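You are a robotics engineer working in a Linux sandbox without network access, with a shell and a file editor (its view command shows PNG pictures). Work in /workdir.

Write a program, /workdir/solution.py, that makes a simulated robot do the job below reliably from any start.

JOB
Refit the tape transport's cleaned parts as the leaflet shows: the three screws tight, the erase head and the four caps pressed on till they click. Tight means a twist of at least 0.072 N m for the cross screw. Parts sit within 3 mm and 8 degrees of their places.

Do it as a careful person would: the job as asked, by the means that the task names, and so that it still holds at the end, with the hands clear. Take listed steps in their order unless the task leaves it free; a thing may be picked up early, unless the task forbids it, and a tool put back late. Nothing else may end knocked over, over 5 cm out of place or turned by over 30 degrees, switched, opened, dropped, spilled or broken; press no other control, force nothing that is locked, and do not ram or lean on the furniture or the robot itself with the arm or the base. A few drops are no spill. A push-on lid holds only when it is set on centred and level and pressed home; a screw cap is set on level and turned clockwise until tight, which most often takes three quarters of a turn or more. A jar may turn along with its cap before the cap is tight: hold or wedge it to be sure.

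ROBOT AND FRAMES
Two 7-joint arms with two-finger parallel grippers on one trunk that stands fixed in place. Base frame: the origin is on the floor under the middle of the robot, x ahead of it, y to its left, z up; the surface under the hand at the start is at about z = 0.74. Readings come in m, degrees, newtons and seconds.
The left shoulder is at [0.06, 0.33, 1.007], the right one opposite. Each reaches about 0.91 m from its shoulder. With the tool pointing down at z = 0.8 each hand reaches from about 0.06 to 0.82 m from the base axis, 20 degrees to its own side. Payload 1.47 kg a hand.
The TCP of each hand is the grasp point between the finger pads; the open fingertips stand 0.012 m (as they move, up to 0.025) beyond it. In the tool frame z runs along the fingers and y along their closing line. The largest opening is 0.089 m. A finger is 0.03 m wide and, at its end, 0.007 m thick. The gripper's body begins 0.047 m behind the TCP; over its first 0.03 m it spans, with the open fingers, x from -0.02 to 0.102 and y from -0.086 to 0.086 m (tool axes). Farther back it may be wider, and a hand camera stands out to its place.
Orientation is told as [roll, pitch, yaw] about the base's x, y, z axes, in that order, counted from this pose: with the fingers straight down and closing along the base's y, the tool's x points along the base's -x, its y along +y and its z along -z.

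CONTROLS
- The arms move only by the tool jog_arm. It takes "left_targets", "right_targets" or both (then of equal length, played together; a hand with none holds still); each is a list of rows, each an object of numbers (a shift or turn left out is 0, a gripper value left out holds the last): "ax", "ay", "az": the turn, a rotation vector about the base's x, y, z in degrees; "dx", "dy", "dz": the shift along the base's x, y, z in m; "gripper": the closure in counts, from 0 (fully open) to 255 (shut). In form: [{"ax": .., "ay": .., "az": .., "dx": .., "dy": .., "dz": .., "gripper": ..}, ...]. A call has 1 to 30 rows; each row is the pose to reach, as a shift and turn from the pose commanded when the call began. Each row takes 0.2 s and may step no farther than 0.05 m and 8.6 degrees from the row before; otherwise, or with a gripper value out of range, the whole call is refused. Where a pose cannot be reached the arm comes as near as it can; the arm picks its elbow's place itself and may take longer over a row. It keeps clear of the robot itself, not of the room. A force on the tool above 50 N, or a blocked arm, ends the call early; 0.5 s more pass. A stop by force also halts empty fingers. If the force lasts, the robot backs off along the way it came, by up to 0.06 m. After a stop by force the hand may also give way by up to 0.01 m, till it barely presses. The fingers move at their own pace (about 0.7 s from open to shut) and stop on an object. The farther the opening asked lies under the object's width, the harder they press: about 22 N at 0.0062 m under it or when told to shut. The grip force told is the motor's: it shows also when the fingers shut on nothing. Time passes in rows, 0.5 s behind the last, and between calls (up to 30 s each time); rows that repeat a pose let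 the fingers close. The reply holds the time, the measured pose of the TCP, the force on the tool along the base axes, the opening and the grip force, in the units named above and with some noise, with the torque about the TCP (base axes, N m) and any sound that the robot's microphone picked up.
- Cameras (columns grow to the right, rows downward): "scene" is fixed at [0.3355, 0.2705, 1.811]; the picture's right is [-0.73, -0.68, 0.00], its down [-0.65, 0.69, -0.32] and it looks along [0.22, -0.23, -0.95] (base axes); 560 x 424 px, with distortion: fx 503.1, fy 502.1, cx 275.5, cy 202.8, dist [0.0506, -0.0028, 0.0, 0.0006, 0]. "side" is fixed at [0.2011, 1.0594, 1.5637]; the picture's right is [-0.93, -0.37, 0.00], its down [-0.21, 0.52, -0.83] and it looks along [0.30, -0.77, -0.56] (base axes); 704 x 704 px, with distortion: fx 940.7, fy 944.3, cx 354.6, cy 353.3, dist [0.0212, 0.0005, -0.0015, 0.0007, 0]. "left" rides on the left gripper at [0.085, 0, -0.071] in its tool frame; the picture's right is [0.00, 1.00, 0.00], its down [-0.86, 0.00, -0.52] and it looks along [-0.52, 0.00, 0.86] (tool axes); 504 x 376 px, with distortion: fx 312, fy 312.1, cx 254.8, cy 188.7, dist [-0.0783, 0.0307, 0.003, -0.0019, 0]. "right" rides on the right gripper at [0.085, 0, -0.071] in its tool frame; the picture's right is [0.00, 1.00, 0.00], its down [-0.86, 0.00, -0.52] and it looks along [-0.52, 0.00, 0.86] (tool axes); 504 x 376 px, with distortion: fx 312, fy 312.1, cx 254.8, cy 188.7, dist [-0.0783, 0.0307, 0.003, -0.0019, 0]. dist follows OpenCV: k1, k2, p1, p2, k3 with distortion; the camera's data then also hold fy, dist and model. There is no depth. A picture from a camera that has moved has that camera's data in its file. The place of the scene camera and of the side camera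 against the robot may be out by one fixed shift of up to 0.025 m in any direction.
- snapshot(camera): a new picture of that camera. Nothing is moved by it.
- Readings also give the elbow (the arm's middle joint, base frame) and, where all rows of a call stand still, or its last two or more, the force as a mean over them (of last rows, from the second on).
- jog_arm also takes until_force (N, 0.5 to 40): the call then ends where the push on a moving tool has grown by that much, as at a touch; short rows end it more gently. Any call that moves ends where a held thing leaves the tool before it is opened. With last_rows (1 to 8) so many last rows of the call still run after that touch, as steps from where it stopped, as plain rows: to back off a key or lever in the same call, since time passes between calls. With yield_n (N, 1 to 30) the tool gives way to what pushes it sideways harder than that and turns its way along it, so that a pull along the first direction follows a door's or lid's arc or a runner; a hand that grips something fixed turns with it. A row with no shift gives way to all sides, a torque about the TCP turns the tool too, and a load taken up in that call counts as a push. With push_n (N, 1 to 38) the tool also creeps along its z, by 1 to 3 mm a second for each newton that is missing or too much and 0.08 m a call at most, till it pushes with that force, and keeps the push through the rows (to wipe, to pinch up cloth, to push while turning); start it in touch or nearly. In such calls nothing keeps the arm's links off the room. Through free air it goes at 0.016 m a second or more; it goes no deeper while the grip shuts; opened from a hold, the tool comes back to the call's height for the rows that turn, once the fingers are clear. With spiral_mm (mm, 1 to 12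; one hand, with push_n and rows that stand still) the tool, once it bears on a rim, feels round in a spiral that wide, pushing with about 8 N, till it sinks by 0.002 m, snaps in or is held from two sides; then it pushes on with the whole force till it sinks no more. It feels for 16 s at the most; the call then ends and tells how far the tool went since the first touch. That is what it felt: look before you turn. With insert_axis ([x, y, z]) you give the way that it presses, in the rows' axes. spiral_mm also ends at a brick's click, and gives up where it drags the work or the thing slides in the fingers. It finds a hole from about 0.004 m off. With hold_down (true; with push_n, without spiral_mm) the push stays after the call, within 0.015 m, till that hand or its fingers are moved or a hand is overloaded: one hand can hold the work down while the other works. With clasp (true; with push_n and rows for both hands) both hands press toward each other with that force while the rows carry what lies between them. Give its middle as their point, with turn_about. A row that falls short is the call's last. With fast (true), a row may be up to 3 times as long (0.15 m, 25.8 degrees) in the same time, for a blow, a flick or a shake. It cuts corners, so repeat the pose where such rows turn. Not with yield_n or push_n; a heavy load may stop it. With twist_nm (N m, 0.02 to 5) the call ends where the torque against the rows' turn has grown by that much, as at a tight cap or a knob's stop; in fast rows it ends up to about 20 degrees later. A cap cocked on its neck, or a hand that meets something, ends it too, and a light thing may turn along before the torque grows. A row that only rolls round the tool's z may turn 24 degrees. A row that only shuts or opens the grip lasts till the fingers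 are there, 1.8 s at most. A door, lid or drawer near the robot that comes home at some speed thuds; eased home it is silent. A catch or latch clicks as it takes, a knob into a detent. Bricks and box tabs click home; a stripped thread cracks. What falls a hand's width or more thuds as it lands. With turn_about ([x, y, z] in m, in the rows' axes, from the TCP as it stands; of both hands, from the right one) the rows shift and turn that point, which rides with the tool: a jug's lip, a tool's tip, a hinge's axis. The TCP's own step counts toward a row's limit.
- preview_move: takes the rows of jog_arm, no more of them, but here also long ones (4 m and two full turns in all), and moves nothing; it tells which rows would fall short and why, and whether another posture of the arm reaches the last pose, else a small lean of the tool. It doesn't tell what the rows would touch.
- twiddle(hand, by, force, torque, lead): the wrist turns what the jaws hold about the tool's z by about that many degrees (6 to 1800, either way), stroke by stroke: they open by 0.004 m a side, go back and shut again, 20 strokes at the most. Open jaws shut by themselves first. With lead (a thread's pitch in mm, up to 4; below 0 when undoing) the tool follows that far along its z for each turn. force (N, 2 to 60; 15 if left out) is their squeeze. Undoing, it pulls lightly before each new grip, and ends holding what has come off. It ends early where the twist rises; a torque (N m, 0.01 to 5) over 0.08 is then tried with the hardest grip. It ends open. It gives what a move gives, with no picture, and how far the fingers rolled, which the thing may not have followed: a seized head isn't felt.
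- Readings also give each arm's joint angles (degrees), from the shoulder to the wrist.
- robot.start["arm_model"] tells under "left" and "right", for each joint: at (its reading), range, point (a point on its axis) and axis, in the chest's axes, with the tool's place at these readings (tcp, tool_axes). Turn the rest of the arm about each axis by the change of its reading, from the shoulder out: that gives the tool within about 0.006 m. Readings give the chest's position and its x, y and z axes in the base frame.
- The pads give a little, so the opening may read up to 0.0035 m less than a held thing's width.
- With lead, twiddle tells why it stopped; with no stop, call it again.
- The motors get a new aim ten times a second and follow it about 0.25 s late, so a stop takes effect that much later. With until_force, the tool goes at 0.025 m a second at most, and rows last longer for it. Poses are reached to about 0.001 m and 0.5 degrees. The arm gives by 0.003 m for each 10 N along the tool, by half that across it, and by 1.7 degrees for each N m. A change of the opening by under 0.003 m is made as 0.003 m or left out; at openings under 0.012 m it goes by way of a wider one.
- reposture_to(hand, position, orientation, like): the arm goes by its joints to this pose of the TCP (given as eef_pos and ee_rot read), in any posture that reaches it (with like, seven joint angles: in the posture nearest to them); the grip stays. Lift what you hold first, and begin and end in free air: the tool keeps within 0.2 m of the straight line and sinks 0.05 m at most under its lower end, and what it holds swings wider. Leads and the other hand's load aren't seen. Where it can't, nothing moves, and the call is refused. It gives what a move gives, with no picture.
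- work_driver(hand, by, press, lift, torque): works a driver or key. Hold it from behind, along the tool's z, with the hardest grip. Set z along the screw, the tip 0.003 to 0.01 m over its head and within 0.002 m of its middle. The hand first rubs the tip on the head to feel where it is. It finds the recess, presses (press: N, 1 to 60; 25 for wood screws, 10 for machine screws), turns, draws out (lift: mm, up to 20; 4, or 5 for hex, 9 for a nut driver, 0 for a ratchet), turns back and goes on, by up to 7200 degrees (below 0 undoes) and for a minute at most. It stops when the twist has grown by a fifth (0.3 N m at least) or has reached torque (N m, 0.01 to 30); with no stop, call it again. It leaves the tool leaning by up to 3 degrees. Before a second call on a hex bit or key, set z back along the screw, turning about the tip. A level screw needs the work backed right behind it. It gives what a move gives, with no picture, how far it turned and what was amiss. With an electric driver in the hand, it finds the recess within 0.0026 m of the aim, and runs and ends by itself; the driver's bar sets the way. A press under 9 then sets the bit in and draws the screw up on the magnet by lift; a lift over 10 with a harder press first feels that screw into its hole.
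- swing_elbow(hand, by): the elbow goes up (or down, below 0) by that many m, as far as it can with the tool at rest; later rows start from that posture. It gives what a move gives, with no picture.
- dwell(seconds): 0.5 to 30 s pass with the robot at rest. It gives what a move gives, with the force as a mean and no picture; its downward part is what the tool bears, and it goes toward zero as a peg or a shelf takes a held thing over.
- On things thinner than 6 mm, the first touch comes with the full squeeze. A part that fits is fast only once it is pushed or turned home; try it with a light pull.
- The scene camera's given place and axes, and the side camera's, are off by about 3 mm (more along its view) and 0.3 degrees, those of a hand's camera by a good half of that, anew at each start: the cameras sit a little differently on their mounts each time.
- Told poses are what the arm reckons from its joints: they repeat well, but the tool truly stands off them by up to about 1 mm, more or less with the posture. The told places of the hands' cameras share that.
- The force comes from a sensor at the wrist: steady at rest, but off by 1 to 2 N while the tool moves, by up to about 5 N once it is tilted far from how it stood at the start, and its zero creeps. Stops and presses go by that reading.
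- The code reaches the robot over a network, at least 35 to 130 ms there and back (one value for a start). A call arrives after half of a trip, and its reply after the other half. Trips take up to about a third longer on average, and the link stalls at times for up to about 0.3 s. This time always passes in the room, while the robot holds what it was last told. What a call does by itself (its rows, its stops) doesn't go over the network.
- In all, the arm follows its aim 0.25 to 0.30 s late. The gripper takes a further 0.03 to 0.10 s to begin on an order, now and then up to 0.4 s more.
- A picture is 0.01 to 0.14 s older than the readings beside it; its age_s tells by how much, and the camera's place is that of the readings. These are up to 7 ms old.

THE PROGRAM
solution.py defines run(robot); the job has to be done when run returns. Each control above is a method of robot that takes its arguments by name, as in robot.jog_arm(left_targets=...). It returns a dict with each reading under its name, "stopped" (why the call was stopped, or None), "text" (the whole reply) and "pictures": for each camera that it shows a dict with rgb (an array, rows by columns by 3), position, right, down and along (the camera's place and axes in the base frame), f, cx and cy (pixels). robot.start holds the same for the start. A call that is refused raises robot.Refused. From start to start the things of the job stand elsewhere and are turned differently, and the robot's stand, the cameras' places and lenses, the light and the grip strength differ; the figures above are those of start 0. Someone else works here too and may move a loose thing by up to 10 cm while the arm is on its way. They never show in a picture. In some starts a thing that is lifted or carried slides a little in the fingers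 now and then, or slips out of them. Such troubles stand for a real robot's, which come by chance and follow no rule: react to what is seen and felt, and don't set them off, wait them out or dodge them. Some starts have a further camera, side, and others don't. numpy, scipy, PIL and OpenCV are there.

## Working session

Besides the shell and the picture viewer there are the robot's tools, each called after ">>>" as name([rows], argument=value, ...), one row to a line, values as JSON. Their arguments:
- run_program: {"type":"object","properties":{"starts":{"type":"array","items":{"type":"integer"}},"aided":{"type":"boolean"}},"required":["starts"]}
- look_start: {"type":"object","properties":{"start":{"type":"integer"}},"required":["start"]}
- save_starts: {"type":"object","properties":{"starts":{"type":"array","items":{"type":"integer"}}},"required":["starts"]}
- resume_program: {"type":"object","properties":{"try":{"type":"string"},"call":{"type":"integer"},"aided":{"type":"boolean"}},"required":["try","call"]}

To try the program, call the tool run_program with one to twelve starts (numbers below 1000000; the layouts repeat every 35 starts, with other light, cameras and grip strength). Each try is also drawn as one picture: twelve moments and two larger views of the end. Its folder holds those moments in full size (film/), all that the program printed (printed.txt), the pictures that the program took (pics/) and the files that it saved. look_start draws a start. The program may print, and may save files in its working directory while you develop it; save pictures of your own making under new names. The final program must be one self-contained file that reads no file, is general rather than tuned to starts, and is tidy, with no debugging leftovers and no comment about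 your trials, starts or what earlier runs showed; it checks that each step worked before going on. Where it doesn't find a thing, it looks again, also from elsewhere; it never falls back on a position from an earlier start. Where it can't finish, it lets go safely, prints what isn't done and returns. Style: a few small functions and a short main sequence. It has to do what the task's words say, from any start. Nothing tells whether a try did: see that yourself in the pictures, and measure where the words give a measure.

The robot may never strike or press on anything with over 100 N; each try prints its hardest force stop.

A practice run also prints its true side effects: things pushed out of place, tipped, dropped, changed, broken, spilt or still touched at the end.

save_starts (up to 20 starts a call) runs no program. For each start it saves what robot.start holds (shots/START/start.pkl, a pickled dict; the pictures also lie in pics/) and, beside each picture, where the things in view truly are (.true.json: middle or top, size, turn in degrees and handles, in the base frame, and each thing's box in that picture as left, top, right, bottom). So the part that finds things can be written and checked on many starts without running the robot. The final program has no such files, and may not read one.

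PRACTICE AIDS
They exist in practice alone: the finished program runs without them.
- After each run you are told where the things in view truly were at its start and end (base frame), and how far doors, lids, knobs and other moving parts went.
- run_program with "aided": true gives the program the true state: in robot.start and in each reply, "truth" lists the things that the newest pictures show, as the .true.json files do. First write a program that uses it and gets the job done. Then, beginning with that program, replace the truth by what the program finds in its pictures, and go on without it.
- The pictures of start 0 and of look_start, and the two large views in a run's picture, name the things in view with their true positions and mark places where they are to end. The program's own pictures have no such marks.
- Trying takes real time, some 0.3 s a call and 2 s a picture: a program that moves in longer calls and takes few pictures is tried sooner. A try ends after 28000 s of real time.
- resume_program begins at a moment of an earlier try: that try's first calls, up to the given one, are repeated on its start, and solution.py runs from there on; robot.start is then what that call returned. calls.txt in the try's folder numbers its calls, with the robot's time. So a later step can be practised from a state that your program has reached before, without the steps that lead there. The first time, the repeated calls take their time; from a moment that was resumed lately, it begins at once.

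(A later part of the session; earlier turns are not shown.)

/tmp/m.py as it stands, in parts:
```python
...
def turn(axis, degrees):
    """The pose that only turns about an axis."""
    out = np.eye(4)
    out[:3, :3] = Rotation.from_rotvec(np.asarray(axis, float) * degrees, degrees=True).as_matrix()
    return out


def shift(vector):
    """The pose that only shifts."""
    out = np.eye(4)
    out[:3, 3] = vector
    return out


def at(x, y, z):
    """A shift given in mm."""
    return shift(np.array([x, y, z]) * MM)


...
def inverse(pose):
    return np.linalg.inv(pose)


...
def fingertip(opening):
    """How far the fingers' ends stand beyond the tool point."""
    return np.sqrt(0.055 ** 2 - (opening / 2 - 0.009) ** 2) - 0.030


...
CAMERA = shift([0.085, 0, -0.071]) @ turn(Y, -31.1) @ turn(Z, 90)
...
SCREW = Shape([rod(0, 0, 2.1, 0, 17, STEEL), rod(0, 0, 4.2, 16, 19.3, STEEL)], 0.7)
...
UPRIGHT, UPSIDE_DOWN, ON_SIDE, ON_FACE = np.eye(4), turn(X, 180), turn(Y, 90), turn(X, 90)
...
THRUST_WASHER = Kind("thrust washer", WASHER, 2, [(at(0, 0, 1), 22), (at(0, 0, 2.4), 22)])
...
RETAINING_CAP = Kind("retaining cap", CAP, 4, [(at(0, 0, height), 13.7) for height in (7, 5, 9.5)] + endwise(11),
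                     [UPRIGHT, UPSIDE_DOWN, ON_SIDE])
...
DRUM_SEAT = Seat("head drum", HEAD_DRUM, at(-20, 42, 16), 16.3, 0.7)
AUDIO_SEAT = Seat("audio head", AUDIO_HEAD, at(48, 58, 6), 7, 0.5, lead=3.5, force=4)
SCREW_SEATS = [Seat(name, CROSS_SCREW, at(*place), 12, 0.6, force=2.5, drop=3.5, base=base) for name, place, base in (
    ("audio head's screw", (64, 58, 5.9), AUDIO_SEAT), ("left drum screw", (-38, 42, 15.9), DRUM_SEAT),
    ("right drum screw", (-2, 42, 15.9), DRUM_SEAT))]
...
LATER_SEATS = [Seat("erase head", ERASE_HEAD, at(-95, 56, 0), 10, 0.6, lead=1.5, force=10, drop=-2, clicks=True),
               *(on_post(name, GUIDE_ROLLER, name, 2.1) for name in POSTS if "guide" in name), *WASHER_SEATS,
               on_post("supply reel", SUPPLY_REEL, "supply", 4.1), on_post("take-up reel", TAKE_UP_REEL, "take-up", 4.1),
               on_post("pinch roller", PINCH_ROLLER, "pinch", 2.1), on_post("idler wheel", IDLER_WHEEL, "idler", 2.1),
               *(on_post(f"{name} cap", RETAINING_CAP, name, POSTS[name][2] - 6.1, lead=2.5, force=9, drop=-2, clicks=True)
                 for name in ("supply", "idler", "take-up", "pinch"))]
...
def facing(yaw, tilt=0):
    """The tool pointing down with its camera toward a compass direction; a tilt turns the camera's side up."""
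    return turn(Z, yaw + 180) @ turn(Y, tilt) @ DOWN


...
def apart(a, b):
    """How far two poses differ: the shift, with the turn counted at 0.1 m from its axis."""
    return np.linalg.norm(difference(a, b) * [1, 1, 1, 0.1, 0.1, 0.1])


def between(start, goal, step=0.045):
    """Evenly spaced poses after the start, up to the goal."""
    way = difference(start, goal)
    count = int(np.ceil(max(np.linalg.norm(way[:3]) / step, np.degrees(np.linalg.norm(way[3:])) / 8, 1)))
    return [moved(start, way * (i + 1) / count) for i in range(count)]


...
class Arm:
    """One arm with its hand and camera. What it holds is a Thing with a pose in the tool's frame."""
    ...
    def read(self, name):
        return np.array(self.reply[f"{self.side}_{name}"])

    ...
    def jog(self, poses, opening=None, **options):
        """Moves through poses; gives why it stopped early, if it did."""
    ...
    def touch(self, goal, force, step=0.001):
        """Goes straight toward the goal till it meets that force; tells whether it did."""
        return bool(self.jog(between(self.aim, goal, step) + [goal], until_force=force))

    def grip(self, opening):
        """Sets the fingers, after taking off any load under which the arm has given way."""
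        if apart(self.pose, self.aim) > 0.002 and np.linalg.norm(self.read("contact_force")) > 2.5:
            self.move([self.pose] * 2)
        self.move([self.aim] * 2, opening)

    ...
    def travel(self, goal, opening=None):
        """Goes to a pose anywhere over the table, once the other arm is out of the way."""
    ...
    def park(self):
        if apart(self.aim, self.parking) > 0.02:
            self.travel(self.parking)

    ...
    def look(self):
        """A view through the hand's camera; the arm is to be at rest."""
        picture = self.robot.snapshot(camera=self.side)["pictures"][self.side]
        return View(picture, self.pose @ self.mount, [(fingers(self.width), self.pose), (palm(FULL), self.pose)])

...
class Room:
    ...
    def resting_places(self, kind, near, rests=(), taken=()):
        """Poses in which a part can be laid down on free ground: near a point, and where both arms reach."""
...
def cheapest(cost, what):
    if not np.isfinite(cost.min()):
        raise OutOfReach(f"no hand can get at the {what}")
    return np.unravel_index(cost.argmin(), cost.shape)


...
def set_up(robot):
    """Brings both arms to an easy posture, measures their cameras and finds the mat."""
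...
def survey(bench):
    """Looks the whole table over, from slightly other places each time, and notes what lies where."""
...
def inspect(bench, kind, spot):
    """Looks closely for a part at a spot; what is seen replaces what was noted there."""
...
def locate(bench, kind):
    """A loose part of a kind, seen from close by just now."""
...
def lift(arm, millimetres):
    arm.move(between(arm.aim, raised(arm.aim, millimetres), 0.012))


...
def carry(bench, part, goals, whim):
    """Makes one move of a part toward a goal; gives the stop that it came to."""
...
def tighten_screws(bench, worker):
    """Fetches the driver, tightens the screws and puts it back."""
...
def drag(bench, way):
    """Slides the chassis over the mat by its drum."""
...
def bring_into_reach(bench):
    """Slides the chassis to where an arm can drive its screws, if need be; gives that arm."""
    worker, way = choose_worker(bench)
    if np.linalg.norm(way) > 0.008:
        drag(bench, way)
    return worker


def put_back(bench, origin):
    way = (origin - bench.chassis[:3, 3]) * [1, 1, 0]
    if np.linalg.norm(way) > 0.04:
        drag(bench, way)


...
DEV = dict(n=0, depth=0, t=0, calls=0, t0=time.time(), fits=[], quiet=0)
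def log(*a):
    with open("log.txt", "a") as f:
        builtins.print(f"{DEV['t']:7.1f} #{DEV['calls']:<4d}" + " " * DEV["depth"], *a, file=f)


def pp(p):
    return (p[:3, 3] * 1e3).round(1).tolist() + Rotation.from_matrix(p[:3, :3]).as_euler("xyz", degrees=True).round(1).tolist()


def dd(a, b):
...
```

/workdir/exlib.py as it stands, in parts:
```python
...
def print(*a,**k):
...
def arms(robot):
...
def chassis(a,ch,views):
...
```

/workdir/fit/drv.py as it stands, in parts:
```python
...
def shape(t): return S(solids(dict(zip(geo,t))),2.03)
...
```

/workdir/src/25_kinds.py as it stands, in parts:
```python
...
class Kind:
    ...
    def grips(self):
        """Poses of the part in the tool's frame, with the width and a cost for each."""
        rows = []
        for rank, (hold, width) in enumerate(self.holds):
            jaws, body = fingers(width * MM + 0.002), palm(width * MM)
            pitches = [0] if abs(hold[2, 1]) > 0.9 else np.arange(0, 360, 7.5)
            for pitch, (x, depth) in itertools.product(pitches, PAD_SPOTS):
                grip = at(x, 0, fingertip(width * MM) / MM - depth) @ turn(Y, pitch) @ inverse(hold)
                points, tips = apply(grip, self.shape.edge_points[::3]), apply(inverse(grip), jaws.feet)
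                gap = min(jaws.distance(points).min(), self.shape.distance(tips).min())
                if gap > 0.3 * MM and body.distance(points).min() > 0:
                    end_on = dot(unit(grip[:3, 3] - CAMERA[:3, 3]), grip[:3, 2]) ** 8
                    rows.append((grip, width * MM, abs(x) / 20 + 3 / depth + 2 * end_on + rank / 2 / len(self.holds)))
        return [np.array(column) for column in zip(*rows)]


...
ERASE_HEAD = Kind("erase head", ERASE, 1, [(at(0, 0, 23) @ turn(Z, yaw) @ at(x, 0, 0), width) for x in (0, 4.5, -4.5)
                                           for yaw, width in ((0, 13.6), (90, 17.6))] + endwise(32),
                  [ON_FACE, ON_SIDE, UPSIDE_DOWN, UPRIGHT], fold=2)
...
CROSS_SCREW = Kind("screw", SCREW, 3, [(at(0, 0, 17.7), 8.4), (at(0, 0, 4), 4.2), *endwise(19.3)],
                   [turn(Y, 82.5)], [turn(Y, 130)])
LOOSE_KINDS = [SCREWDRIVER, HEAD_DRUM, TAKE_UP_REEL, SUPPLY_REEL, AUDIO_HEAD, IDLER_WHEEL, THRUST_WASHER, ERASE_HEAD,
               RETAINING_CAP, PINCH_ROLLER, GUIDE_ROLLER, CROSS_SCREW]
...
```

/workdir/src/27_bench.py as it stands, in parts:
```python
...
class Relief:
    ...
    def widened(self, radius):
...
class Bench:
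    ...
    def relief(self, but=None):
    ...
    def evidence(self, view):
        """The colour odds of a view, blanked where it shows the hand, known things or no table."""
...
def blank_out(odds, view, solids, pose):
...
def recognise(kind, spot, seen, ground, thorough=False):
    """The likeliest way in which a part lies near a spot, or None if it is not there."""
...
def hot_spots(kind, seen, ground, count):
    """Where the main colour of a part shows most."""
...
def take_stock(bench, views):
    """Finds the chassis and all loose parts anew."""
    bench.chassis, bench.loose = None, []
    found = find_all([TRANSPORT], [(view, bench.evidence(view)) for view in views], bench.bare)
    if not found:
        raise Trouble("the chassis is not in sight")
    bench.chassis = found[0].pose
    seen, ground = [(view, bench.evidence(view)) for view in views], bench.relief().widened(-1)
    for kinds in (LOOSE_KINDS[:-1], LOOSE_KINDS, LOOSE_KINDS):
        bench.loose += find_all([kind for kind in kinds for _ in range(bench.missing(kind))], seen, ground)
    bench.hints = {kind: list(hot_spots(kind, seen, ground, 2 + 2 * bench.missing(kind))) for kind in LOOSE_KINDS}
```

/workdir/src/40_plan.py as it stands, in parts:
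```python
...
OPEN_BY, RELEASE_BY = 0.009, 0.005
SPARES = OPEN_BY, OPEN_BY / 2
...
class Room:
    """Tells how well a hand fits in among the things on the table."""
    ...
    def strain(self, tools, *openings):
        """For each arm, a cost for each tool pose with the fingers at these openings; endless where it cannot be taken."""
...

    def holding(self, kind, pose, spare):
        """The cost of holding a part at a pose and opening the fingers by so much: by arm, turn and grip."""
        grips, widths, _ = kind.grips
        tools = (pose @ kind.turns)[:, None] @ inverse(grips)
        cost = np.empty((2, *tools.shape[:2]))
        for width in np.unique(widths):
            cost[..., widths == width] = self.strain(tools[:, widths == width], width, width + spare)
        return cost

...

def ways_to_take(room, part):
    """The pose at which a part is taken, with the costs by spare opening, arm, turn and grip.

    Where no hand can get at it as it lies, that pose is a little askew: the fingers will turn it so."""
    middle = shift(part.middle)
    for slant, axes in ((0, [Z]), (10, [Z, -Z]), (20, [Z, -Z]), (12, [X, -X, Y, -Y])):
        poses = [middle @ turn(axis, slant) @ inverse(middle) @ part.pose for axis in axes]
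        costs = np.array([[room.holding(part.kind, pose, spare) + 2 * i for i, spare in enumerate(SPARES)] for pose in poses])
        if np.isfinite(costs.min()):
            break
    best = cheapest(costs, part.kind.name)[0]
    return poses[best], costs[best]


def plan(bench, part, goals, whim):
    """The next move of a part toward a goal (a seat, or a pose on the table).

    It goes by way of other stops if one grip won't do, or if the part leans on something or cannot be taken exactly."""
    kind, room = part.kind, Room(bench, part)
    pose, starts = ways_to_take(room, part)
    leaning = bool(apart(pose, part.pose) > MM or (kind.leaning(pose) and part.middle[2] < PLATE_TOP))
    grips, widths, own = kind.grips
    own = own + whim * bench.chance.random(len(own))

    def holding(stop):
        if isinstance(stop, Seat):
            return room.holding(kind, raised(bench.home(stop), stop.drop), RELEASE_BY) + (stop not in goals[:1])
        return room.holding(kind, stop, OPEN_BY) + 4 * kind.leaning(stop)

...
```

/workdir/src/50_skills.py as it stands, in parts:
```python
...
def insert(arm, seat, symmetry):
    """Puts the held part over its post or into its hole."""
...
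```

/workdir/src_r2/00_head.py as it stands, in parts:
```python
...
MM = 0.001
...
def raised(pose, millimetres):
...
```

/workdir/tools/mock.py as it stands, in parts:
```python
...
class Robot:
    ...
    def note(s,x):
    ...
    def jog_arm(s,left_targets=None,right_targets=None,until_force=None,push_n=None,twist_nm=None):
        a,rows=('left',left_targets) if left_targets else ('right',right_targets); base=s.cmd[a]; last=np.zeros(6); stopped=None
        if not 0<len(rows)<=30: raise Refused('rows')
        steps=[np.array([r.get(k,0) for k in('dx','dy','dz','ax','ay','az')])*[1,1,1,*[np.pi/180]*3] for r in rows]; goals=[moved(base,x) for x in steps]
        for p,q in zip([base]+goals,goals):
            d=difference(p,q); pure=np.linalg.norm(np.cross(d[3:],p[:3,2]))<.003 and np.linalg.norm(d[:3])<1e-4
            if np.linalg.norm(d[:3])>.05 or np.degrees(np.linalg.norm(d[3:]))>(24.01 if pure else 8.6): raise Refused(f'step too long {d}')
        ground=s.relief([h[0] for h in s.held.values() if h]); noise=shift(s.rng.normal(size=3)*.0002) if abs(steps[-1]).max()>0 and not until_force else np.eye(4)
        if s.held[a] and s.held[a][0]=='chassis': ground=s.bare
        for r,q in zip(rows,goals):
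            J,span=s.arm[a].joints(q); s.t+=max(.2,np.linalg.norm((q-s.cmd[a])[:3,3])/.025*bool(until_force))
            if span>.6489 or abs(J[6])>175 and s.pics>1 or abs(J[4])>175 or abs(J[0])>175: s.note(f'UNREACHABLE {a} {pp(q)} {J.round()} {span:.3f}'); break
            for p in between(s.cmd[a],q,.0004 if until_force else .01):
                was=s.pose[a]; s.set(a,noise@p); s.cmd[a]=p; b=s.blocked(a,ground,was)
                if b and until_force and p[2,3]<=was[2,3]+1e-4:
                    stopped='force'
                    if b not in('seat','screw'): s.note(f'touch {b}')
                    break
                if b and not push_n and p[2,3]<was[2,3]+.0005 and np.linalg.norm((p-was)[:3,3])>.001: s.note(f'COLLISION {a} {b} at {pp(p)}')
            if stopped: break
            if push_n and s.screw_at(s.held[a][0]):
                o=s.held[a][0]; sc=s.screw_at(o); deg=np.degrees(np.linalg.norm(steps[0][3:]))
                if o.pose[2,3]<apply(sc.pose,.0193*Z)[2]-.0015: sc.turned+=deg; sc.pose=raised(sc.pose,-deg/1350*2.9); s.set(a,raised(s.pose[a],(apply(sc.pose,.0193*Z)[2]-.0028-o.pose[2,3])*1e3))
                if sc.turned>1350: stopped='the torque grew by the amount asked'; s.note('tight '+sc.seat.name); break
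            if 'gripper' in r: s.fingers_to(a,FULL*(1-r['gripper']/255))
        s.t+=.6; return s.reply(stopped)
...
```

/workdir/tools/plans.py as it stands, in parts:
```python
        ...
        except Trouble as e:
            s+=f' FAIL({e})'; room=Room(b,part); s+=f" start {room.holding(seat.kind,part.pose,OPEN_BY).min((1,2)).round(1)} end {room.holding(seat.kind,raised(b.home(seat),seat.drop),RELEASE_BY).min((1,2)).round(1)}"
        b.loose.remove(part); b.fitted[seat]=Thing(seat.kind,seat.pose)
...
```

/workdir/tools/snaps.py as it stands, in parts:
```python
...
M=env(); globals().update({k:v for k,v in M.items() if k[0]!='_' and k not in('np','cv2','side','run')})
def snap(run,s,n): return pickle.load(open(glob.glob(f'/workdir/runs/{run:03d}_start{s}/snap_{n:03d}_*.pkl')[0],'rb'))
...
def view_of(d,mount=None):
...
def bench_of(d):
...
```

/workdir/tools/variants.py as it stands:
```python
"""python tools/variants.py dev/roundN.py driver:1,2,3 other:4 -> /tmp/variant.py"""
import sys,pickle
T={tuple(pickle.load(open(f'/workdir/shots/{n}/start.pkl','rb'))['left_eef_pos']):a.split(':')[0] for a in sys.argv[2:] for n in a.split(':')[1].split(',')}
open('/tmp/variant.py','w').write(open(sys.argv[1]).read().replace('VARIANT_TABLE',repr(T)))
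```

View /workdir/v/a.png

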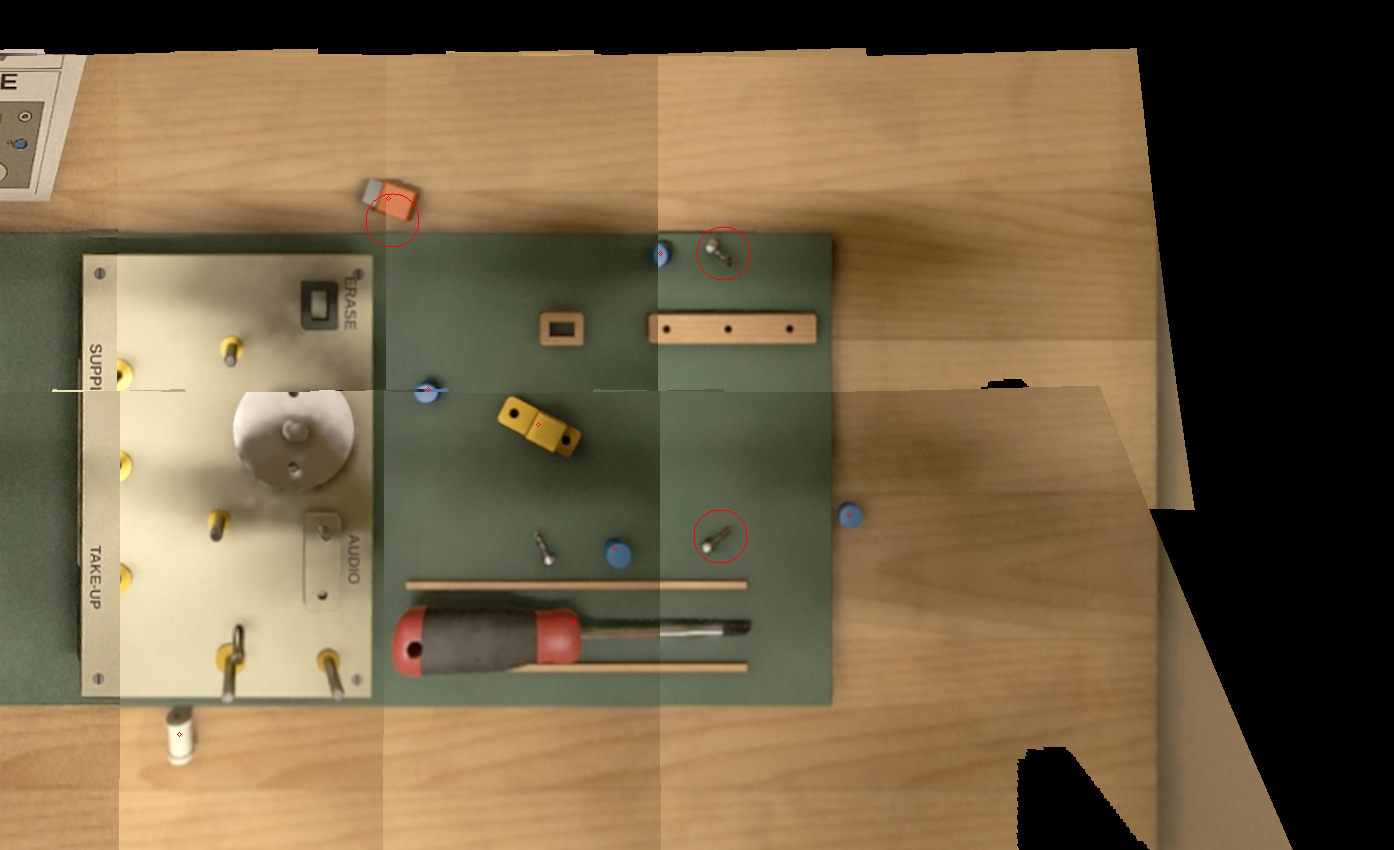

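```bash
cd /workdir; cat > /tmp/sc.py <<'E'
import sys,time; sys.path.insert(0,'/workdir/tools')
from snaps import *
run=int(sys.argv[1])
for s in map(int,sys.argv[2].split(',')):
    ds=[snap(run,s,n) for n in range(2,14)]; b=bench_of(snap(run,s,14)); views=[view_of(d) for d in ds]
    seen=[(v,b.evidence(v)) for v in views]; others=[t for t in b.loose if t.kind is not CROSS_SCREW]; b.loose=[]; ground=b.relief().widened(-1)
    for t in others:
        for v,o in seen: blank_out(o,v,t.shape.solids,t.pose)
    out=[]
    for spot in hot_spots(CROSS_SCREW,seen,ground,12):
        t=recognise(CROSS_SCREW,spot,seen,ground); out.append(f"({spot[0]*1e3:.0f},{spot[1]*1e3:.0f})"+(f" m{t.merit:.0f} a{t.note[0]:.2f} c{t.note[1]:.1f}" if t else ''))
    print(s,'; '.join(out),flush=True)
E
(python /tmp/sc.py 28 0,12,2,19,3,7 > /tmp/a.txt &); python /tmp/sc.py 28 5,6,15,26,31,1; sleep 3; cat /tmp/a.txt; cat src/22_colour.py; python -c "
import sys; sys.path.insert(0,'/workdir/tools')
from snaps import *
print(0.17*SCREW.skin_sizes.sum())"
```

```text
5 (754,-320) m246 a0.32 c2.0; (580,-318) m199 a0.33 c1.4; (770,-124); (576,-222) m216 a0.35 c1.5; (552,-182); (748,-330) m238 a0.32 c1.9; (554,-170); (768,-136); (588,-328) m199 a0.33 c1.4; (554,-158); (586,-216) m193 a0.35 c1.3; (366,2)
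6 (732,-598) m278 a0.45 c2.2; (682,-418) m263 a0.43 c1.7; (722,-280) m204 a0.33 c1.5; (552,-366); (552,-382); (688,-428) m263 a0.43 c1.7; (710,-282) m228 a0.34 c1.7; (552,-394); (734,-586) m301 a0.44 c2.3; (700,-398); (554,-354); (444,-230)
15 (574,-380) m291 a0.40 c2.0; (596,-248) m197 a0.34 c1.6; (670,-412) m149 a0.35 c1.2; (592,-260) m194 a0.35 c1.5; (584,-370) m292 a0.40 c2.0; (552,-172); (554,-184); (554,-160); (544,-218); (546,-148); (546,-204); (534,-242)
26 (592,-320) m172 a0.39 c1.4; (734,-506) m301 a0.43 c1.9; (590,-398) m150 a0.42 c1.0; (736,-494) m300 a0.43 c1.9; (552,-266); (606,-492); (580,-318) m269 a0.41 c1.8; (550,-278); (546,-318); (588,-386) m203 a0.41 c1.1; (536,-342); (554,-254)
31 (662,-262) m227 a0.36 c1.8; (694,-466) m227 a0.40 c1.4; (660,-382) m242 a0.40 c1.5; (888,430); (672,-378) m261 a0.42 c1.6; (900,434); (682,-462) m228 a0.39 c1.5; (652,-268) m226 a0.35 c1.8; (922,446); (594,-318); (586,-340)
1 (648,-468) m227 a0.37 c1.6; (658,-514) m230 a0.34 c1.8; (716,-340) m159 a0.36 c1.5; (726,-346) m167 a0.35 c1.6; (600,-322); (598,-310); (814,-534); (648,-480) m216 a0.37 c1.5; (586,-392); (600,-338); (594,-368); (662,224)
0 (578,-450) m220 a0.38 c1.3; (634,-432) m234 a0.37 c1.6; (770,-398); (774,-314) m193 a0.39 c1.1; (550,-270); (768,-154); (772,-326) m193 a0.39 c1.1; (548,-258); (590,-452) m218 a0.38 c1.3; (536,-342); (640,-182); (548,-298)
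12 (780,-362) m275 a0.38 c1.9; (644,-336) m249 a0.36 c1.8; (582,-198) m136 a0.36 c1.3; (770,-368) m276 a0.38 c1.9; (588,-188) m207 a0.36 c1.4; (650,-346) m224 a0.39 c1.4; (546,-264); (552,-220) m75 a0.39 c0.9
2 (560,-280) m195 a0.33 c1.6; (754,-332) m252 a0.39 c1.7; (604,-414) m225 a0.37 c1.7; (748,-342) m165 a0.39 c1.6; (772,-564); (552,-370); (536,-442); (548,-358); (550,-382); (548,-400)
19 (578,-396) m261 a0.36 c2.1; (648,-292) m229 a0.29 c2.0; (592,-360) m165 a0.34 c1.4; (604,-360) m165 a0.34 c1.4; (566,-396) m280 a0.39 c2.4; (552,-264); (636,-292) m234 a0.30 c2.0; (544,-318); (536,-342); (550,-276)
3 (778,-428) m259 a0.34 c2.0; (746,-220) m172 a0.27 c1.5; (732,-432) m258 a0.37 c1.7; (552,-218); (550,-230); (790,-430) m252 a0.33 c1.9; (546,-270); (548,-254); (554,-206); (550,-242); (700,-424); (712,-290)
7 (638,-596) m219 a0.40 c1.6; (620,-384) m286 a0.42 c1.8; (744,-470) m263 a0.36 c1.9; (626,-374) m286 a0.42 c1.8; (550,-370); (748,-482) m263 a0.36 c1.9; (644,-586) m215 a0.40 c1.6; (548,-402); (548,-352); (534,-442); (544,-420); (550,-382)


# Log red/green, log blue/green and log green, each against the mat in the same light: mean and spread.
WOOD = np.array([0.39, -0.205, 0.38])
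SHADE, SHADOW = np.array([0.02, -0.12, -0.8]), np.array([0.02, -0.1, -0.35])
TINTS = {WHITE: ((0.20, 0.08, 0.78), (0.05, 0.055, 0.25)), BLACK: ((0.20, 0.08, -0.25), (0.06, 0.09, 0.25)),
         STEEL: ((0.19, 0.03, 0.10), (0.06, 0.085, 0.45)), SILVER: ((0.14, 0.20, 0.85), (0.04, 0.06, 0.30)),
         BRASS: ((0.36, -0.66, 0.60), (0.07, 0.20, 0.35)), RED: ((0.93, -0.08, -0.16), (0.12, 0.07, 0.25)),
         BLUE: ((-0.25, 0.51, 0.30), (0.12, 0.10, 0.25)), GREEN: ((-0.08, -0.08, 0.15), (0.10, 0.12, 0.20)),
         ORANGE: ((0.74, -0.36, 0.22), (0.11, 0.22, 0.25)), PLATE: ((0.19, 0.00, 0.65), (0.025, 0.035, 0.35)),
         NAVY: ((-0.45, 0.60, -0.95), (0.20, 0.18, 0.35))}


def tints(view):
    """Each pixel's colour against that of the mat, with the camera's cast and soft shadows taken out."""
    logs = np.log(view.image + 8)
    tint = np.dstack([logs[..., 0] - logs[..., 1] + 0.11, logs[..., 2] - logs[..., 1] + 0.28, logs[..., 1]])
    for tolerance in (0.14, 0.07):
        rest = tint - (tint[..., :1] > WOOD[0] / 2) * WOOD
        bare = (np.linalg.norm(rest[..., :2], axis=2) < tolerance) & (view.image[..., 1] > 35)
        if bare.any():
            tint[..., :2] -= np.median(rest[bare][::7, :2], axis=0)
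    level = np.median(rest[bare][::7, 2]) if bare.any() else 4.4
    light, share = (cv2.GaussianBlur(np.float32(bare * value), (0, 0), 9) for value in (rest[..., 2] - level, 1))
    tint[..., 2] -= level + light / (share + 0.03)
    return tint


def likelihood(tint, mean, spread):
    away = (tint - np.float32(mean)) / np.float32(spread)
    return -0.5 * dot(away, away) - np.float32(np.log(np.prod(spread)))


def greyness(tint, wood):
    """For thin things on the wood, how much of the warm colour around them they lack, from 0 to 1."""
    warmth, disc = cv2.GaussianBlur(tint[..., 0] - 0.5 * tint[..., 1] - 0.175, (0, 0), 0.7), np.ones((21, 21), np.uint8)
    ground = cv2.erode(np.where(wood, cv2.dilate(warmth * wood, disc), np.float32(9)), disc)
    return (ground - warmth - 0.03) / np.maximum(ground, 0.25)


def colour_odds(view, off_mat, on_plate):
    """For each colour, lit and then shaded, a picture of the log odds that a pixel shows it and not the bare ground."""
    tint, square = tints(view), np.ones((7, 7), np.uint8)
    blend = np.clip(tint[..., :2] @ WOOD[:2] / (WOOD[:2] @ WOOD[:2]), cv2.erode(off_mat, square), cv2.dilate(off_mat, square))
    bare = np.where(on_plate[..., None], TINTS[PLATE][0], blend[..., None] * WOOD)
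    ground = np.logaddexp(likelihood(tint, bare, (0.032, 0.035, 0.2)), likelihood(tint, bare + SHADOW, (0.04, 0.07, 0.3)))
    ground = np.logaddexp(ground, likelihood(tint, bare + 2.5 * SHADOW, (0.13, 0.13, 0.5)) - 1.5)
    mirrored = {STEEL: np.float32(blend[..., None] * WOOD * 0.3)}
    odds = [likelihood(tint - mirrored.get(colour, 0), mean + shaded * SHADE, np.multiply(spread, 1 + 0.4 * shaded))
            for colour, (mean, spread) in TINTS.items() for shaded in (0, 1)]
    odds = np.clip(np.array(odds) - np.maximum(ground, np.max(odds, axis=0) - 4), -2, 3).astype(np.float32)
    lit, shaded, wood = odds[::2], odds[1::2], (cv2.erode(off_mat, square) > 0) & ~on_plate
    lit[STEEL - 1, wood] = shaded[STEEL - 1, wood] = np.clip(20 * greyness(tint, wood)[wood] - 3, -2, 3)
    return np.concatenate([np.maximum(lit, shaded - 1.5), np.maximum(shaded, lit - 1.5)])
68.61000217290737
```

```bash
cd /workdir; cat > /tmp/sc2.py <<'E'
import sys,time; sys.path.insert(0,'/workdir/tools')
from snaps import *
run,s=28,5
ds=[snap(run,s,n) for n in range(2,14)]; b=bench_of(snap(run,s,14)); views=[view_of(d) for d in ds]
R=M['recognise']
def rec(kind,spot,*a):
    t=R(kind,spot,*a)
    if kind in (CROSS_SCREW,ERASE_HEAD): print(kind.name,(spot*1e3).round(),t and (round(t.merit),np.round(t.note,2),(t.middle*1e3).round()))
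    return t
M['recognise']=rec
take_stock(b,views)
print([(t.kind.name,(t.middle*1e3).round()) for t in b.loose if t.kind is CROSS_SCREW])
E
python /tmp/sc2.py
```

```text
erase head [ 782. -132.  749.] (2076, array([0.38, 2.7 , 1.  ]), array([ 783., -128.,  747.]))
erase head [ 528. -224.  757.] (735, array([0.27, 1.64, 0.  ]), array([ 525., -217.,  759.]))
erase head [ 648. -220.  757.] None
screw [498. 184. 753.] (222, array([0.27, 2.1 , 1.  ]), array([495., 186., 751.]))
screw [608. 516. 745.] (220, array([0.3, 2.5, 1. ]), array([605., 523., 743.]))
screw [606. 530. 745.] (295, array([0.28, 2.52, 1.  ]), array([605., 523., 743.]))
screw [ 754. -320.  753.] (246, array([0.32, 1.99, 1.  ]), array([ 751., -325.,  751.]))
screw [476. 260. 745.] (239, array([0.31, 2.1 , 0.  ]), array([482., 263., 758.]))
screw [ 770. -124.  745.] None
screw [ 580. -318.  753.] (199, array([0.33, 1.42, 1.  ]), array([ 584., -324.,  751.]))
screw [ 770. -124.  745.] None
screw [ 576. -222.  753.] (216, array([0.35, 1.51, 1.  ]), array([ 580., -219.,  751.]))
screw [ 552. -182.  753.] None
[('screw', array([ 751., -325.,  751.])), ('screw', array([ 584., -324.,  751.])), ('screw', array([ 580., -219.,  751.]))]
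```

```bash
cd /workdir; python - <<'E'
p='src/27_bench.py'; s=open(p).read()
s=s.replace("for kinds in (LOOSE_KINDS[:-1], LOOSE_KINDS, LOOSE_KINDS):","for kinds in [LOOSE_KINDS[:-1]] * 3 + [[CROSS_SCREW]] * 2:")
open(p,'w').write(s)
p='src/40_plan.py'; s=open(p).read()
s=s.replace('''    def holding(self, kind, pose, spare):
        """The cost of holding a part at a pose and opening the fingers by so much: by arm, turn and grip."""''','''    def holding(self, kind, pose, *spares):
        """The cost of a hand at a part, with the fingers so much wider than it: by arm, turn and grip."""''')
s=s.replace("self.strain(tools[:, widths == width], width, width + spare)","self.strain(tools[:, widths == width], *(width + spare for spare in spares))")
s=s.replace("stop.drop), RELEASE_BY)","stop.drop), 0, RELEASE_BY)").replace("room.holding(kind, stop, OPEN_BY)","room.holding(kind, stop, 0, OPEN_BY)")
a=s.index("def ways_to_take"); b=s.index("def plan(")
s=s[:a]+'''def ways_to_take(bench, room, part):
    """The pose at which a part is taken, with the costs by spare opening, arm, turn and grip.

    Where no hand can get at it as it lies, that pose is a little askew: the fingers will turn it so."""
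    def costs(pose):
        return np.array([room.holding(part.kind, pose, 0, spare) + 2 * rank for rank, spare in enumerate(SPARES)])

    middle, full = shift(part.middle), Room(bench)
    ways = [(part.pose, costs(part.pose))]
    for slant, axes in ((10, [Z, -Z]), (20, [Z, -Z]), (12, [X, -X, Y, -Y]), (30, [Z, -Z])):
        if any(np.isfinite(cost.min()) for _, cost in ways):
            break
        poses = [middle @ turn(axis, slant) @ inverse(middle) @ part.pose for axis in axes]
        ways = [(pose, (costs(pose) + [full.holding(part.kind, pose, spare) for spare in SPARES]) / 2) for pose in poses]
    return min(ways, key=lambda way: way[1].min())


'''+s[b:]
s=s.replace("pose, starts = ways_to_take(room, part)","pose, starts = ways_to_take(bench, room, part)")
open(p,'w').write(s)
E
sed -i 's/room.holding(seat.kind,part.pose,OPEN_BY)/room.holding(seat.kind,part.pose,0,OPEN_BY)/; s/seat.drop),RELEASE_BY)/seat.drop),0,RELEASE_BY)/' tools/plans.py
(timeout 500 python tools/replan.py 28 26:16 cap 2>&1 | cut -c1-200 > /tmp/a.txt &) ; timeout 500 python tools/replan.py 28 0:16,2:16,0,2 screw,erase 2>&1 | cut -c1-200; cat /tmp/a.txt
```

```text
0 erase head [774.5, -376.2, 748.8, -38.0, 90.0, -108.9]  askew0 r tilt23 w13.6/22.6 -> [448.2, 14.3, 748.8, 120.0, 90.0, 0.0] 10.1s
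0 screw [643.9, -442.2, 749.9, -0.0, -82.5, -46.9]  askew0 r tilt60 w8.4/17.4 -> left drum screw 0.7s
0 screw [593.1, -452.8, 749.9, -0.0, -82.5, -11.0]  askew0 r tilt0 w8.4/17.4 -> [545.2, -548.3, 742.1, 0.0, 82.5, 60.0] 1.4s
0 screw [772.4, -330.5, 742.1, 0.0, -82.5, -99.1]  FAIL 2.7s
2 erase head [778.4, -576.5, 748.8, -39.9, 90.0, 28.0]  askew12 r tilt12 w13.6/22.6 -> [518.2, -44.3, 756.7, -120.0, 90.0, 0.0] 8.6s
2 screw [747.8, -346.6, 749.9, -0.0, -82.5, -111.1]  askew0 r tilt0 w8.4/17.4 -> [534.8, -208.3, 750.0, -0.0, 82.5, 120.0] 1.3s
2 screw [546.1, -277.6, 749.9, -0.0, -82.5, 165.6]  askew0 r tilt0 w8.4/17.4 -> [534.8, -208.3, 750.0, -0.0, 82.5, 120.0] 1.3s
2 screw [595.4, -405.7, 749.9, -0.0, -82.5, 134.0]  askew0 r tilt0 w8.4/17.4 -> [534.8, -208.3, 750.0, -0.0, 82.5, 120.0] 1.3s
0 screw [772.2, -330.5, 742.1, -0.0, -82.5, -99.6]  FAIL 2.7s
0 screw [592.7, -455.0, 750.0, -0.0, -82.5, -17.0]  askew0 r tilt0 w8.4/17.4 -> [545.2, -548.3, 742.1, 0.0, 82.5, 60.0] 1.3s
0 screw [645.3, -440.9, 749.9, -0.0, -82.5, -42.1]  askew0 r tilt60 w8.4/17.4 -> left drum screw 1.2s
2 erase head [778.4, -576.7, 748.9, 21.5, 90.0, 89.1]  askew20 r tilt38 w13.6/22.6 -> [515.0, -45.7, 756.6, 21.5, 90.0, 129.1] 8.2s
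2 screw [554.7, -371.1, 753.5, 180.0, -88.7, 98.5] lean FAIL 2.7s
2 screw [748.5, -346.9, 749.9, -0.0, -82.5, -107.3]  askew0 r tilt0 w8.4/17.4 -> [514.8, -38.3, 749.9, -0.0, 82.5, 120.0] 1.1s
26 retaining cap [792.8, -409.3, 750.9, 180.0, -0.0, -58.0]  askew0 r tilt60 w13.7/22.7 -> [665.1, -410.0, 758.3, 180.0, 67.5, -0.0] 10.0s
26 retaining cap [660.3, -302.5, 747.9, 0.0, -0.0, -137.9]  askew0 r tilt0 w13.7/22.7 -> supply cap 1.6s
26 retaining cap [789.7, -57.7, 751.1, 180.0, -0.0, 48.8]  askew5 r tilt30 w13.7/18.2 -> [440.0, 0.0, 751.0, 180.0, 0.0, 0.0] 9.1s
26 retaining cap [764.0, -234.1, 746.9, 0.0, -90.0, -174.6]  askew0 r tilt8 w13.7/22.7 -> [442.7, -4.7, 746.9, -120.0, 90.0, 0.0] 4.8s
```

```bash
cd /workdir; python - <<'E'
p='src/25_kinds.py'; s=open(p).read()
s=s.replace("pitches = [0] if abs(hold[2, 1]) > 0.9 else","pitches = [0] if abs(hold[2, 1]) > 0.9 and self.fold > 2 else")
open(p,'w').write(s)
p='src/40_plan.py'; s=open(p).read()
a=s.index("def ways_to_take"); b=s.index("def plan(")
s=s[:a]+'''def ways_to_take(bench, room, part):
    """The pose at which a part is taken, with the costs by spare opening, arm, turn and grip.

    Where no hand can get at it as it lies, that pose is a little askew: the fingers will turn it so."""
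    full = Room(bench)
    for size in np.linspace(0, 1, 60) ** 0.5:
        slant = size * bench.chance.uniform(-1, 1, 3) * [12, 12, 24]
        pose = raised(shift(part.middle) @ turn(slant, 1) @ shift(-part.middle) @ part.pose, 2 * size * bench.chance.random())
        costs = np.array([room.holding(part.kind, pose, 0, spare) + 2 * rank for rank, spare in enumerate(SPARES)])
        if size and np.isfinite(costs.min()):
            costs = (costs + [full.holding(part.kind, pose, spare) for spare in SPARES]) / 2
        if np.isfinite(costs.min()):
            break
    return pose, costs


'''+s[b:]
s=s.replace("leaning = bool(apart(pose, part.pose) > MM or","leaning = bool(apart(pose, part.pose) > 0.1 * MM or")
open(p,'w').write(s)
E
grep -n "^def turn" -A6 src/00_head.py
(timeout 500 python tools/replan.py 28 26:16 cap 2>&1 | cut -c1-200 > /tmp/a.txt &) ; timeout 500 python tools/replan.py 28 0:16,2:16,0,2 screw,erase 2>&1 | cut -c1-200; cat /tmp/a.txt
```

```text
26:def turn(axis, degrees):
27-    """The pose that only turns about an axis."""
28-    out = np.eye(4)
29-    out[:3, :3] = Rotation.from_rotvec(np.asarray(axis, float) * degrees, degrees=True).as_matrix()
30-    return out
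31-
32-
0 erase head [774.5, -376.2, 748.8, -38.0, 90.0, -108.9]  askew0 r tilt15 w32.0/41.0 -> [448.2, 14.3, 748.8, 120.0, 90.0, 0.0] 12.1s
0 screw [643.9, -442.2, 749.9, -0.0, -82.5, -46.9]  askew0 r tilt60 w8.4/17.4 -> left drum screw 0.9s
0 screw [593.1, -452.8, 749.9, -0.0, -82.5, -11.0]  askew0 r tilt0 w8.4/17.4 -> [545.2, -548.3, 742.1, 0.0, 82.5, 60.0] 1.7s
0 screw [772.4, -330.5, 742.1, 0.0, -82.5, -99.1]  askew10 r tilt17 w19.3/28.3 -> [448.2, -5.0, 743.6, 41.4, -87.4, -73.0] 3.3s
2 erase head [778.4, -576.5, 748.8, -39.9, 90.0, 28.0]  askew0 r tilt23 w32.0/41.0 -> [501.8, -44.3, 756.7, -60.0, 90.0, 0.0] 11.3s
2 screw [747.8, -346.6, 749.9, -0.0, -82.5, -111.1]  askew0 r tilt0 w8.4/17.4 -> [534.8, -208.3, 750.0, -0.0, 82.5, 120.0] 1.6s
2 screw [546.1, -277.6, 749.9, -0.0, -82.5, 165.6]  askew0 r tilt0 w8.4/17.4 -> [534.8, -208.3, 750.0, -0.0, 82.5, 120.0] 1.6s
2 screw [595.4, -405.7, 749.9, -0.0, -82.5, 134.0]  askew0 r tilt0 w8.4/17.4 -> [534.8, -208.3, 750.0, -0.0, 82.5, 120.0] 1.7s
0 screw [772.2, -330.5, 742.1, -0.0, -82.5, -99.6]  askew14 r tilt12 w19.3/28.3 -> [448.6, -4.4, 743.7, -60.9, -86.5, 33.7] 3.7s
0 screw [592.7, -455.0, 750.0, -0.0, -82.5, -17.0]  askew0 r tilt0 w8.4/17.4 -> [545.2, -548.3, 742.1, 0.0, 82.5, 60.0] 1.8s
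0 screw [645.3, -440.9, 749.9, -0.0, -82.5, -42.1]  askew0 r tilt60 w8.4/17.4 -> left drum screw 1.8s
2 erase head [778.4, -576.7, 748.9, 21.5, 90.0, 89.1]  askew0 r tilt22 w32.0/41.0 -> [501.8, -44.3, 756.6, -60.0, 90.0, 0.0] 12.3s
2 screw [554.7, -371.1, 753.5, 180.0, -88.7, 98.5] lean FAIL 7.9s
2 screw [748.5, -346.9, 749.9, -0.0, -82.5, -107.3]  askew0 r tilt0 w8.4/17.4 -> [514.8, -38.3, 749.9, -0.0, 82.5, 120.0] 1.6s
26 retaining cap [792.8, -409.3, 750.9, 180.0, -0.0, -58.0]  askew0 r tilt60 w13.7/22.7 -> [665.1, -410.0, 758.3, 180.0, 67.5, -0.0] 10.3s
26 retaining cap [660.3, -302.5, 747.9, 0.0, -0.0, -137.9]  askew0 r tilt0 w13.7/22.7 -> supply cap 2.1s
26 retaining cap [789.7, -57.7, 751.1, 180.0, -0.0, 48.8]  askew3 l tilt52 w13.7/22.7 -> [440.1, 0.2, 751.2, 179.3, 1.9, 46.8] 11.9s
26 retaining cap [764.0, -234.1, 746.9, 0.0, -90.0, -174.6]  askew0 r tilt8 w13.7/22.7 -> [442.7, -4.7, 746.9, -120.0, 90.0, 0.0] 6.4s
```

```bash
cd /workdir
cat > dev/round3.py <<'E'


# ================================================================ development variants
BUDGET, ATTEMPTS = 50 * 60, 3
VARIANTS = VARIANT_TABLE


class TimeUp(Exception):
    pass


def _budget(self, control, _inner=Arm.call, **k):
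    if time.time() - DEV["t0"] > BUDGET:
        raise TimeUp()
    return _inner(self, control, **k)


Arm.call = _budget


def washer_test(bench, tests):
    part = locate(bench, THRUST_WASHER)
    spots = [p for p in Room(bench, part).resting_places(RETAINING_CAP, np.array([0.55, 0.15, 0.75]), [UPRIGHT]) if p[2, 3] > 0.745]
    carry(bench, part, spots[:1], 0)
    for force, opening, tilt in tests:
        part = inspect(bench, THRUST_WASHER, bench.loose[-1].middle) or locate(bench, THRUST_WASHER)
        tools = np.array([shift(part.pose[:3, 3]) @ at(0, 0, 3.9) @ facing(yaw, tilt) @ at(12 * np.sign(tilt), 0, 3.9 - fingertip(0.022) / MM) for yaw in range(0, 360, 15)])
        side, best = cheapest(Room(bench, part).strain(raised(tools, 1), 0.022, 0.031) + 3 * abs(tools[:, 0, 1]), "washer")
        arm, tool = bench.arms[side], tools[best]
        arm.travel(raised(tool, 20), 0.029)
        arm.touch(raised(tool, -5), 3, 0.002)
        log("WASHER TEST", force, opening, tilt, "touch", dd(tool, arm.pose))
        arm.jog([arm.aim] * 5, push_n=force)
        log("pressed", dd(tool, arm.pose))
        arm.jog([arm.aim] * 4, opening, push_n=force)
        log("shut", dd(tool, arm.pose), arm.width)
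        arm.aim = arm.pose
        arm.jog(between(arm.aim, raised(tool, 25), 0.006) + [raised(tool, 25)] * 2)
        log("lifted", dd(tool, arm.pose), arm.width, arm.read("finger_force"))
        arm.aim = arm.pose
        arm.look()
        if arm.width > 0.018:
            arm.jog([arm.aim] * 2, 0)
            log("squeezed", arm.width)
        if arm.width > 0.018:
            arm.touch(raised(tool, -2), 3, 0.002)
        arm.grip(0.03)
        lift(arm, 30)


def run(robot):
    variant = VARIANTS.get(tuple(robot.start["left_eef_pos"]), "d")
    log("variant", variant)
    bench = set_up(robot)
    log("mounts", [dd(CAMERA, arm.mount) for arm in bench.arms], "mat", pp(bench.mat))
    survey(bench)
    origin, named = bench.chassis[:3, 3], {seat.name: seat for seat in LATER_SEATS}
    fitting = lambda *seats: [functools.partial(refit, bench, named.get(seat, seat)) for seat in seats]
    tightening = [lambda: tighten_screws(bench, bring_into_reach(bench))]
    steps = [lambda: bring_into_reach(bench)]
    if "d" in variant:
        steps += fitting(DRUM_SEAT, AUDIO_SEAT, *SCREW_SEATS) + tightening + fitting(*LATER_SEATS)
    if "e" in variant:
        steps += fitting(DRUM_SEAT, SCREW_SEATS[1]) + tightening + [lambda: put_back(bench, origin)] + fitting(*LATER_SEATS)
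    if "w" in variant:
        steps += [lambda: washer_test(bench, [(8, 0.0212, 0), (8, 0, 0), (20, 0.0212, 0), (20, 0, 0), (8, 0.0205, 0), (30, 0, 0), (12, 0, 30)])]
    if "a" in variant:
        steps += fitting("erase head", "supply washer", "supply reel", "supply cap", "idler wheel", "idler cap", "pinch roller", "pinch cap",
                         "take-up washer", "take-up reel", "take-up cap", DRUM_SEAT, AUDIO_SEAT, *SCREW_SEATS)
    if "b" in variant:
        steps += fitting("pinch roller", "idler wheel", "idler cap", "pinch cap", "supply washer", "supply reel", "supply cap",
                         "take-up washer", "take-up reel", "take-up cap", "erase head")
    if "v" in variant:
        steps += [lambda: washer_test(bench, [(20, 0.0212, 0), (8, 0.0212, 0), (14, 0.0205, 0)])]
    steps += [lambda: put_back(bench, origin)]
    try:
        for step in steps:
            try:
                step()
            except (Trouble, robot.Refused, KeyError) as trouble:
                log("STEP FAILED", repr(trouble))
                print("failed:", trouble)
        for arm in bench.arms:
            arm.park()
    except TimeUp:
        print("time up")
E
python tools/variants.py dev/round3.py d:0,10,14,21,22,24,25,17 e:20,28 wa:2 b:26; OUT=/tmp/m.py sh mk.sh dev /tmp/variant.py; timeout 200 python tools/mock.py /tmp/m.py 2 2>&1 | tail -20; grep -E "WASHER|pressed|shut|lifted|squeezed|!!|CRASH" mock/2/log.txt | cut -c1-200 | head -30
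```

```text
== layout 2
   MOCK t=71 touch load
   MOCK t=71 laid thrust washer drop -0.7
   MOCK t=83 touch fingers
CRASH
== layout 2: t=83 calls 73 pics 18 cpu 66 seated 0 of 19; tight [0, 0, 0] driver off 0 chassis off [0. 0.]
   83.2 #73   WASHER TEST 8 0.0212 0 touch [0.0, 0.0, -1.2, 0.0, 0.0, 0.0]
   83.2 #73   CRASH Traceback (most recent call last):
```

```bash
cd /workdir; tail -12 mock/2/log.txt | cut -c1-160; sed -i 's/if push_n and s.screw_at/if push_n and s.held[a] and s.screw_at/' tools/mock.py; timeout 130 python tools/mock.py /tmp/m.py 2 2>&1 | tail -20; grep -E "WASHER|pressed|shut|lifted|squeezed|!!|CRASH" mock/2/log.txt | cut -c1-200 | head -12; cp /tmp/m.py solution.py
```

```text
  File "solution.py", line 1800, in _budget
    "left guide", "middle guide", "right guide", "take-up washer", "take-up reel", "take-up cap")
    ^^^^^^^^^^^^
  File "solution.py", line 901, in call
    return self.reply["stopped"]
                 ~~~~^^^^^^^^^^^
  File "/workdir/tools/mock.py", line 157, in jog_arm
    if push_n and s.screw_at(s.held[a][0]):
                             ~~~~~~~~~^^^
TypeError: 'NoneType' object is not subscriptable

   83.2 #73   end; real 57 cpu 67
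   MOCK t=71 touch load
   MOCK t=71 laid thrust washer drop -0.7
   MOCK t=83 touch fingers
   MOCK t=93 laid thrust washer drop 0.0
   MOCK t=104 touch fingers
   MOCK t=114 laid thrust washer drop 0.0
   MOCK t=125 touch fingers
   MOCK t=135 laid thrust washer drop 0.4
   MOCK t=146 touch fingers
   MOCK t=156 laid thrust washer drop 0.3
   MOCK t=167 touch fingers
   MOCK t=177 laid thrust washer drop 0.3
   MOCK t=189 touch fingers
   MOCK t=199 laid thrust washer drop 0.1
   MOCK t=217 touch fingers
   MOCK t=227 laid thrust washer drop 0.3
   MOCK t=264 seated erase head
   MOCK t=292 seated supply washer
   MOCK t=339 seated supply reel
   MOCK t=381 seated supply cap
   83.2 #73   WASHER TEST 8 0.0212 0 touch [0.0, 0.0, -1.2, 0.0, 0.0, 0.0]
   84.8 #74   pressed [0.0, 0.0, -1.2, 0.0, 0.0, 0.0]
   86.2 #75   shut [0.0, 0.0, -1.2, 0.0, 0.0, 0.0] 0.0212
   88.2 #76   lifted [0.5, -0.3, 24.9, 0.0, 0.0, 0.0] 0.0212 0
   89.3 #78   squeezed 0.0212
  104.3 #90   WASHER TEST 8 0 0 touch [-0.6, 0.3, -1.1, 0.0, 0.0, 0.0]
  105.9 #91   pressed [-0.6, 0.3, -1.1, 0.0, 0.0, 0.0]
  107.3 #92   shut [-0.6, 0.3, -1.1, 0.0, 0.0, 0.0] 0.0216
  109.3 #93   lifted [-0.5, -0.0, 24.8, 0.0, 0.0, 0.0] 0.0216 0
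  110.4 #95   squeezed 0.0216
  125.4 #107  WASHER TEST 20 0.0212 0 touch [0.5, 0.0, -1.2, 0.0, 0.0, 0.0]
  127.0 #108  pressed [0.5, 0.0, -1.2, 0.0, 0.0, 0.0]
```

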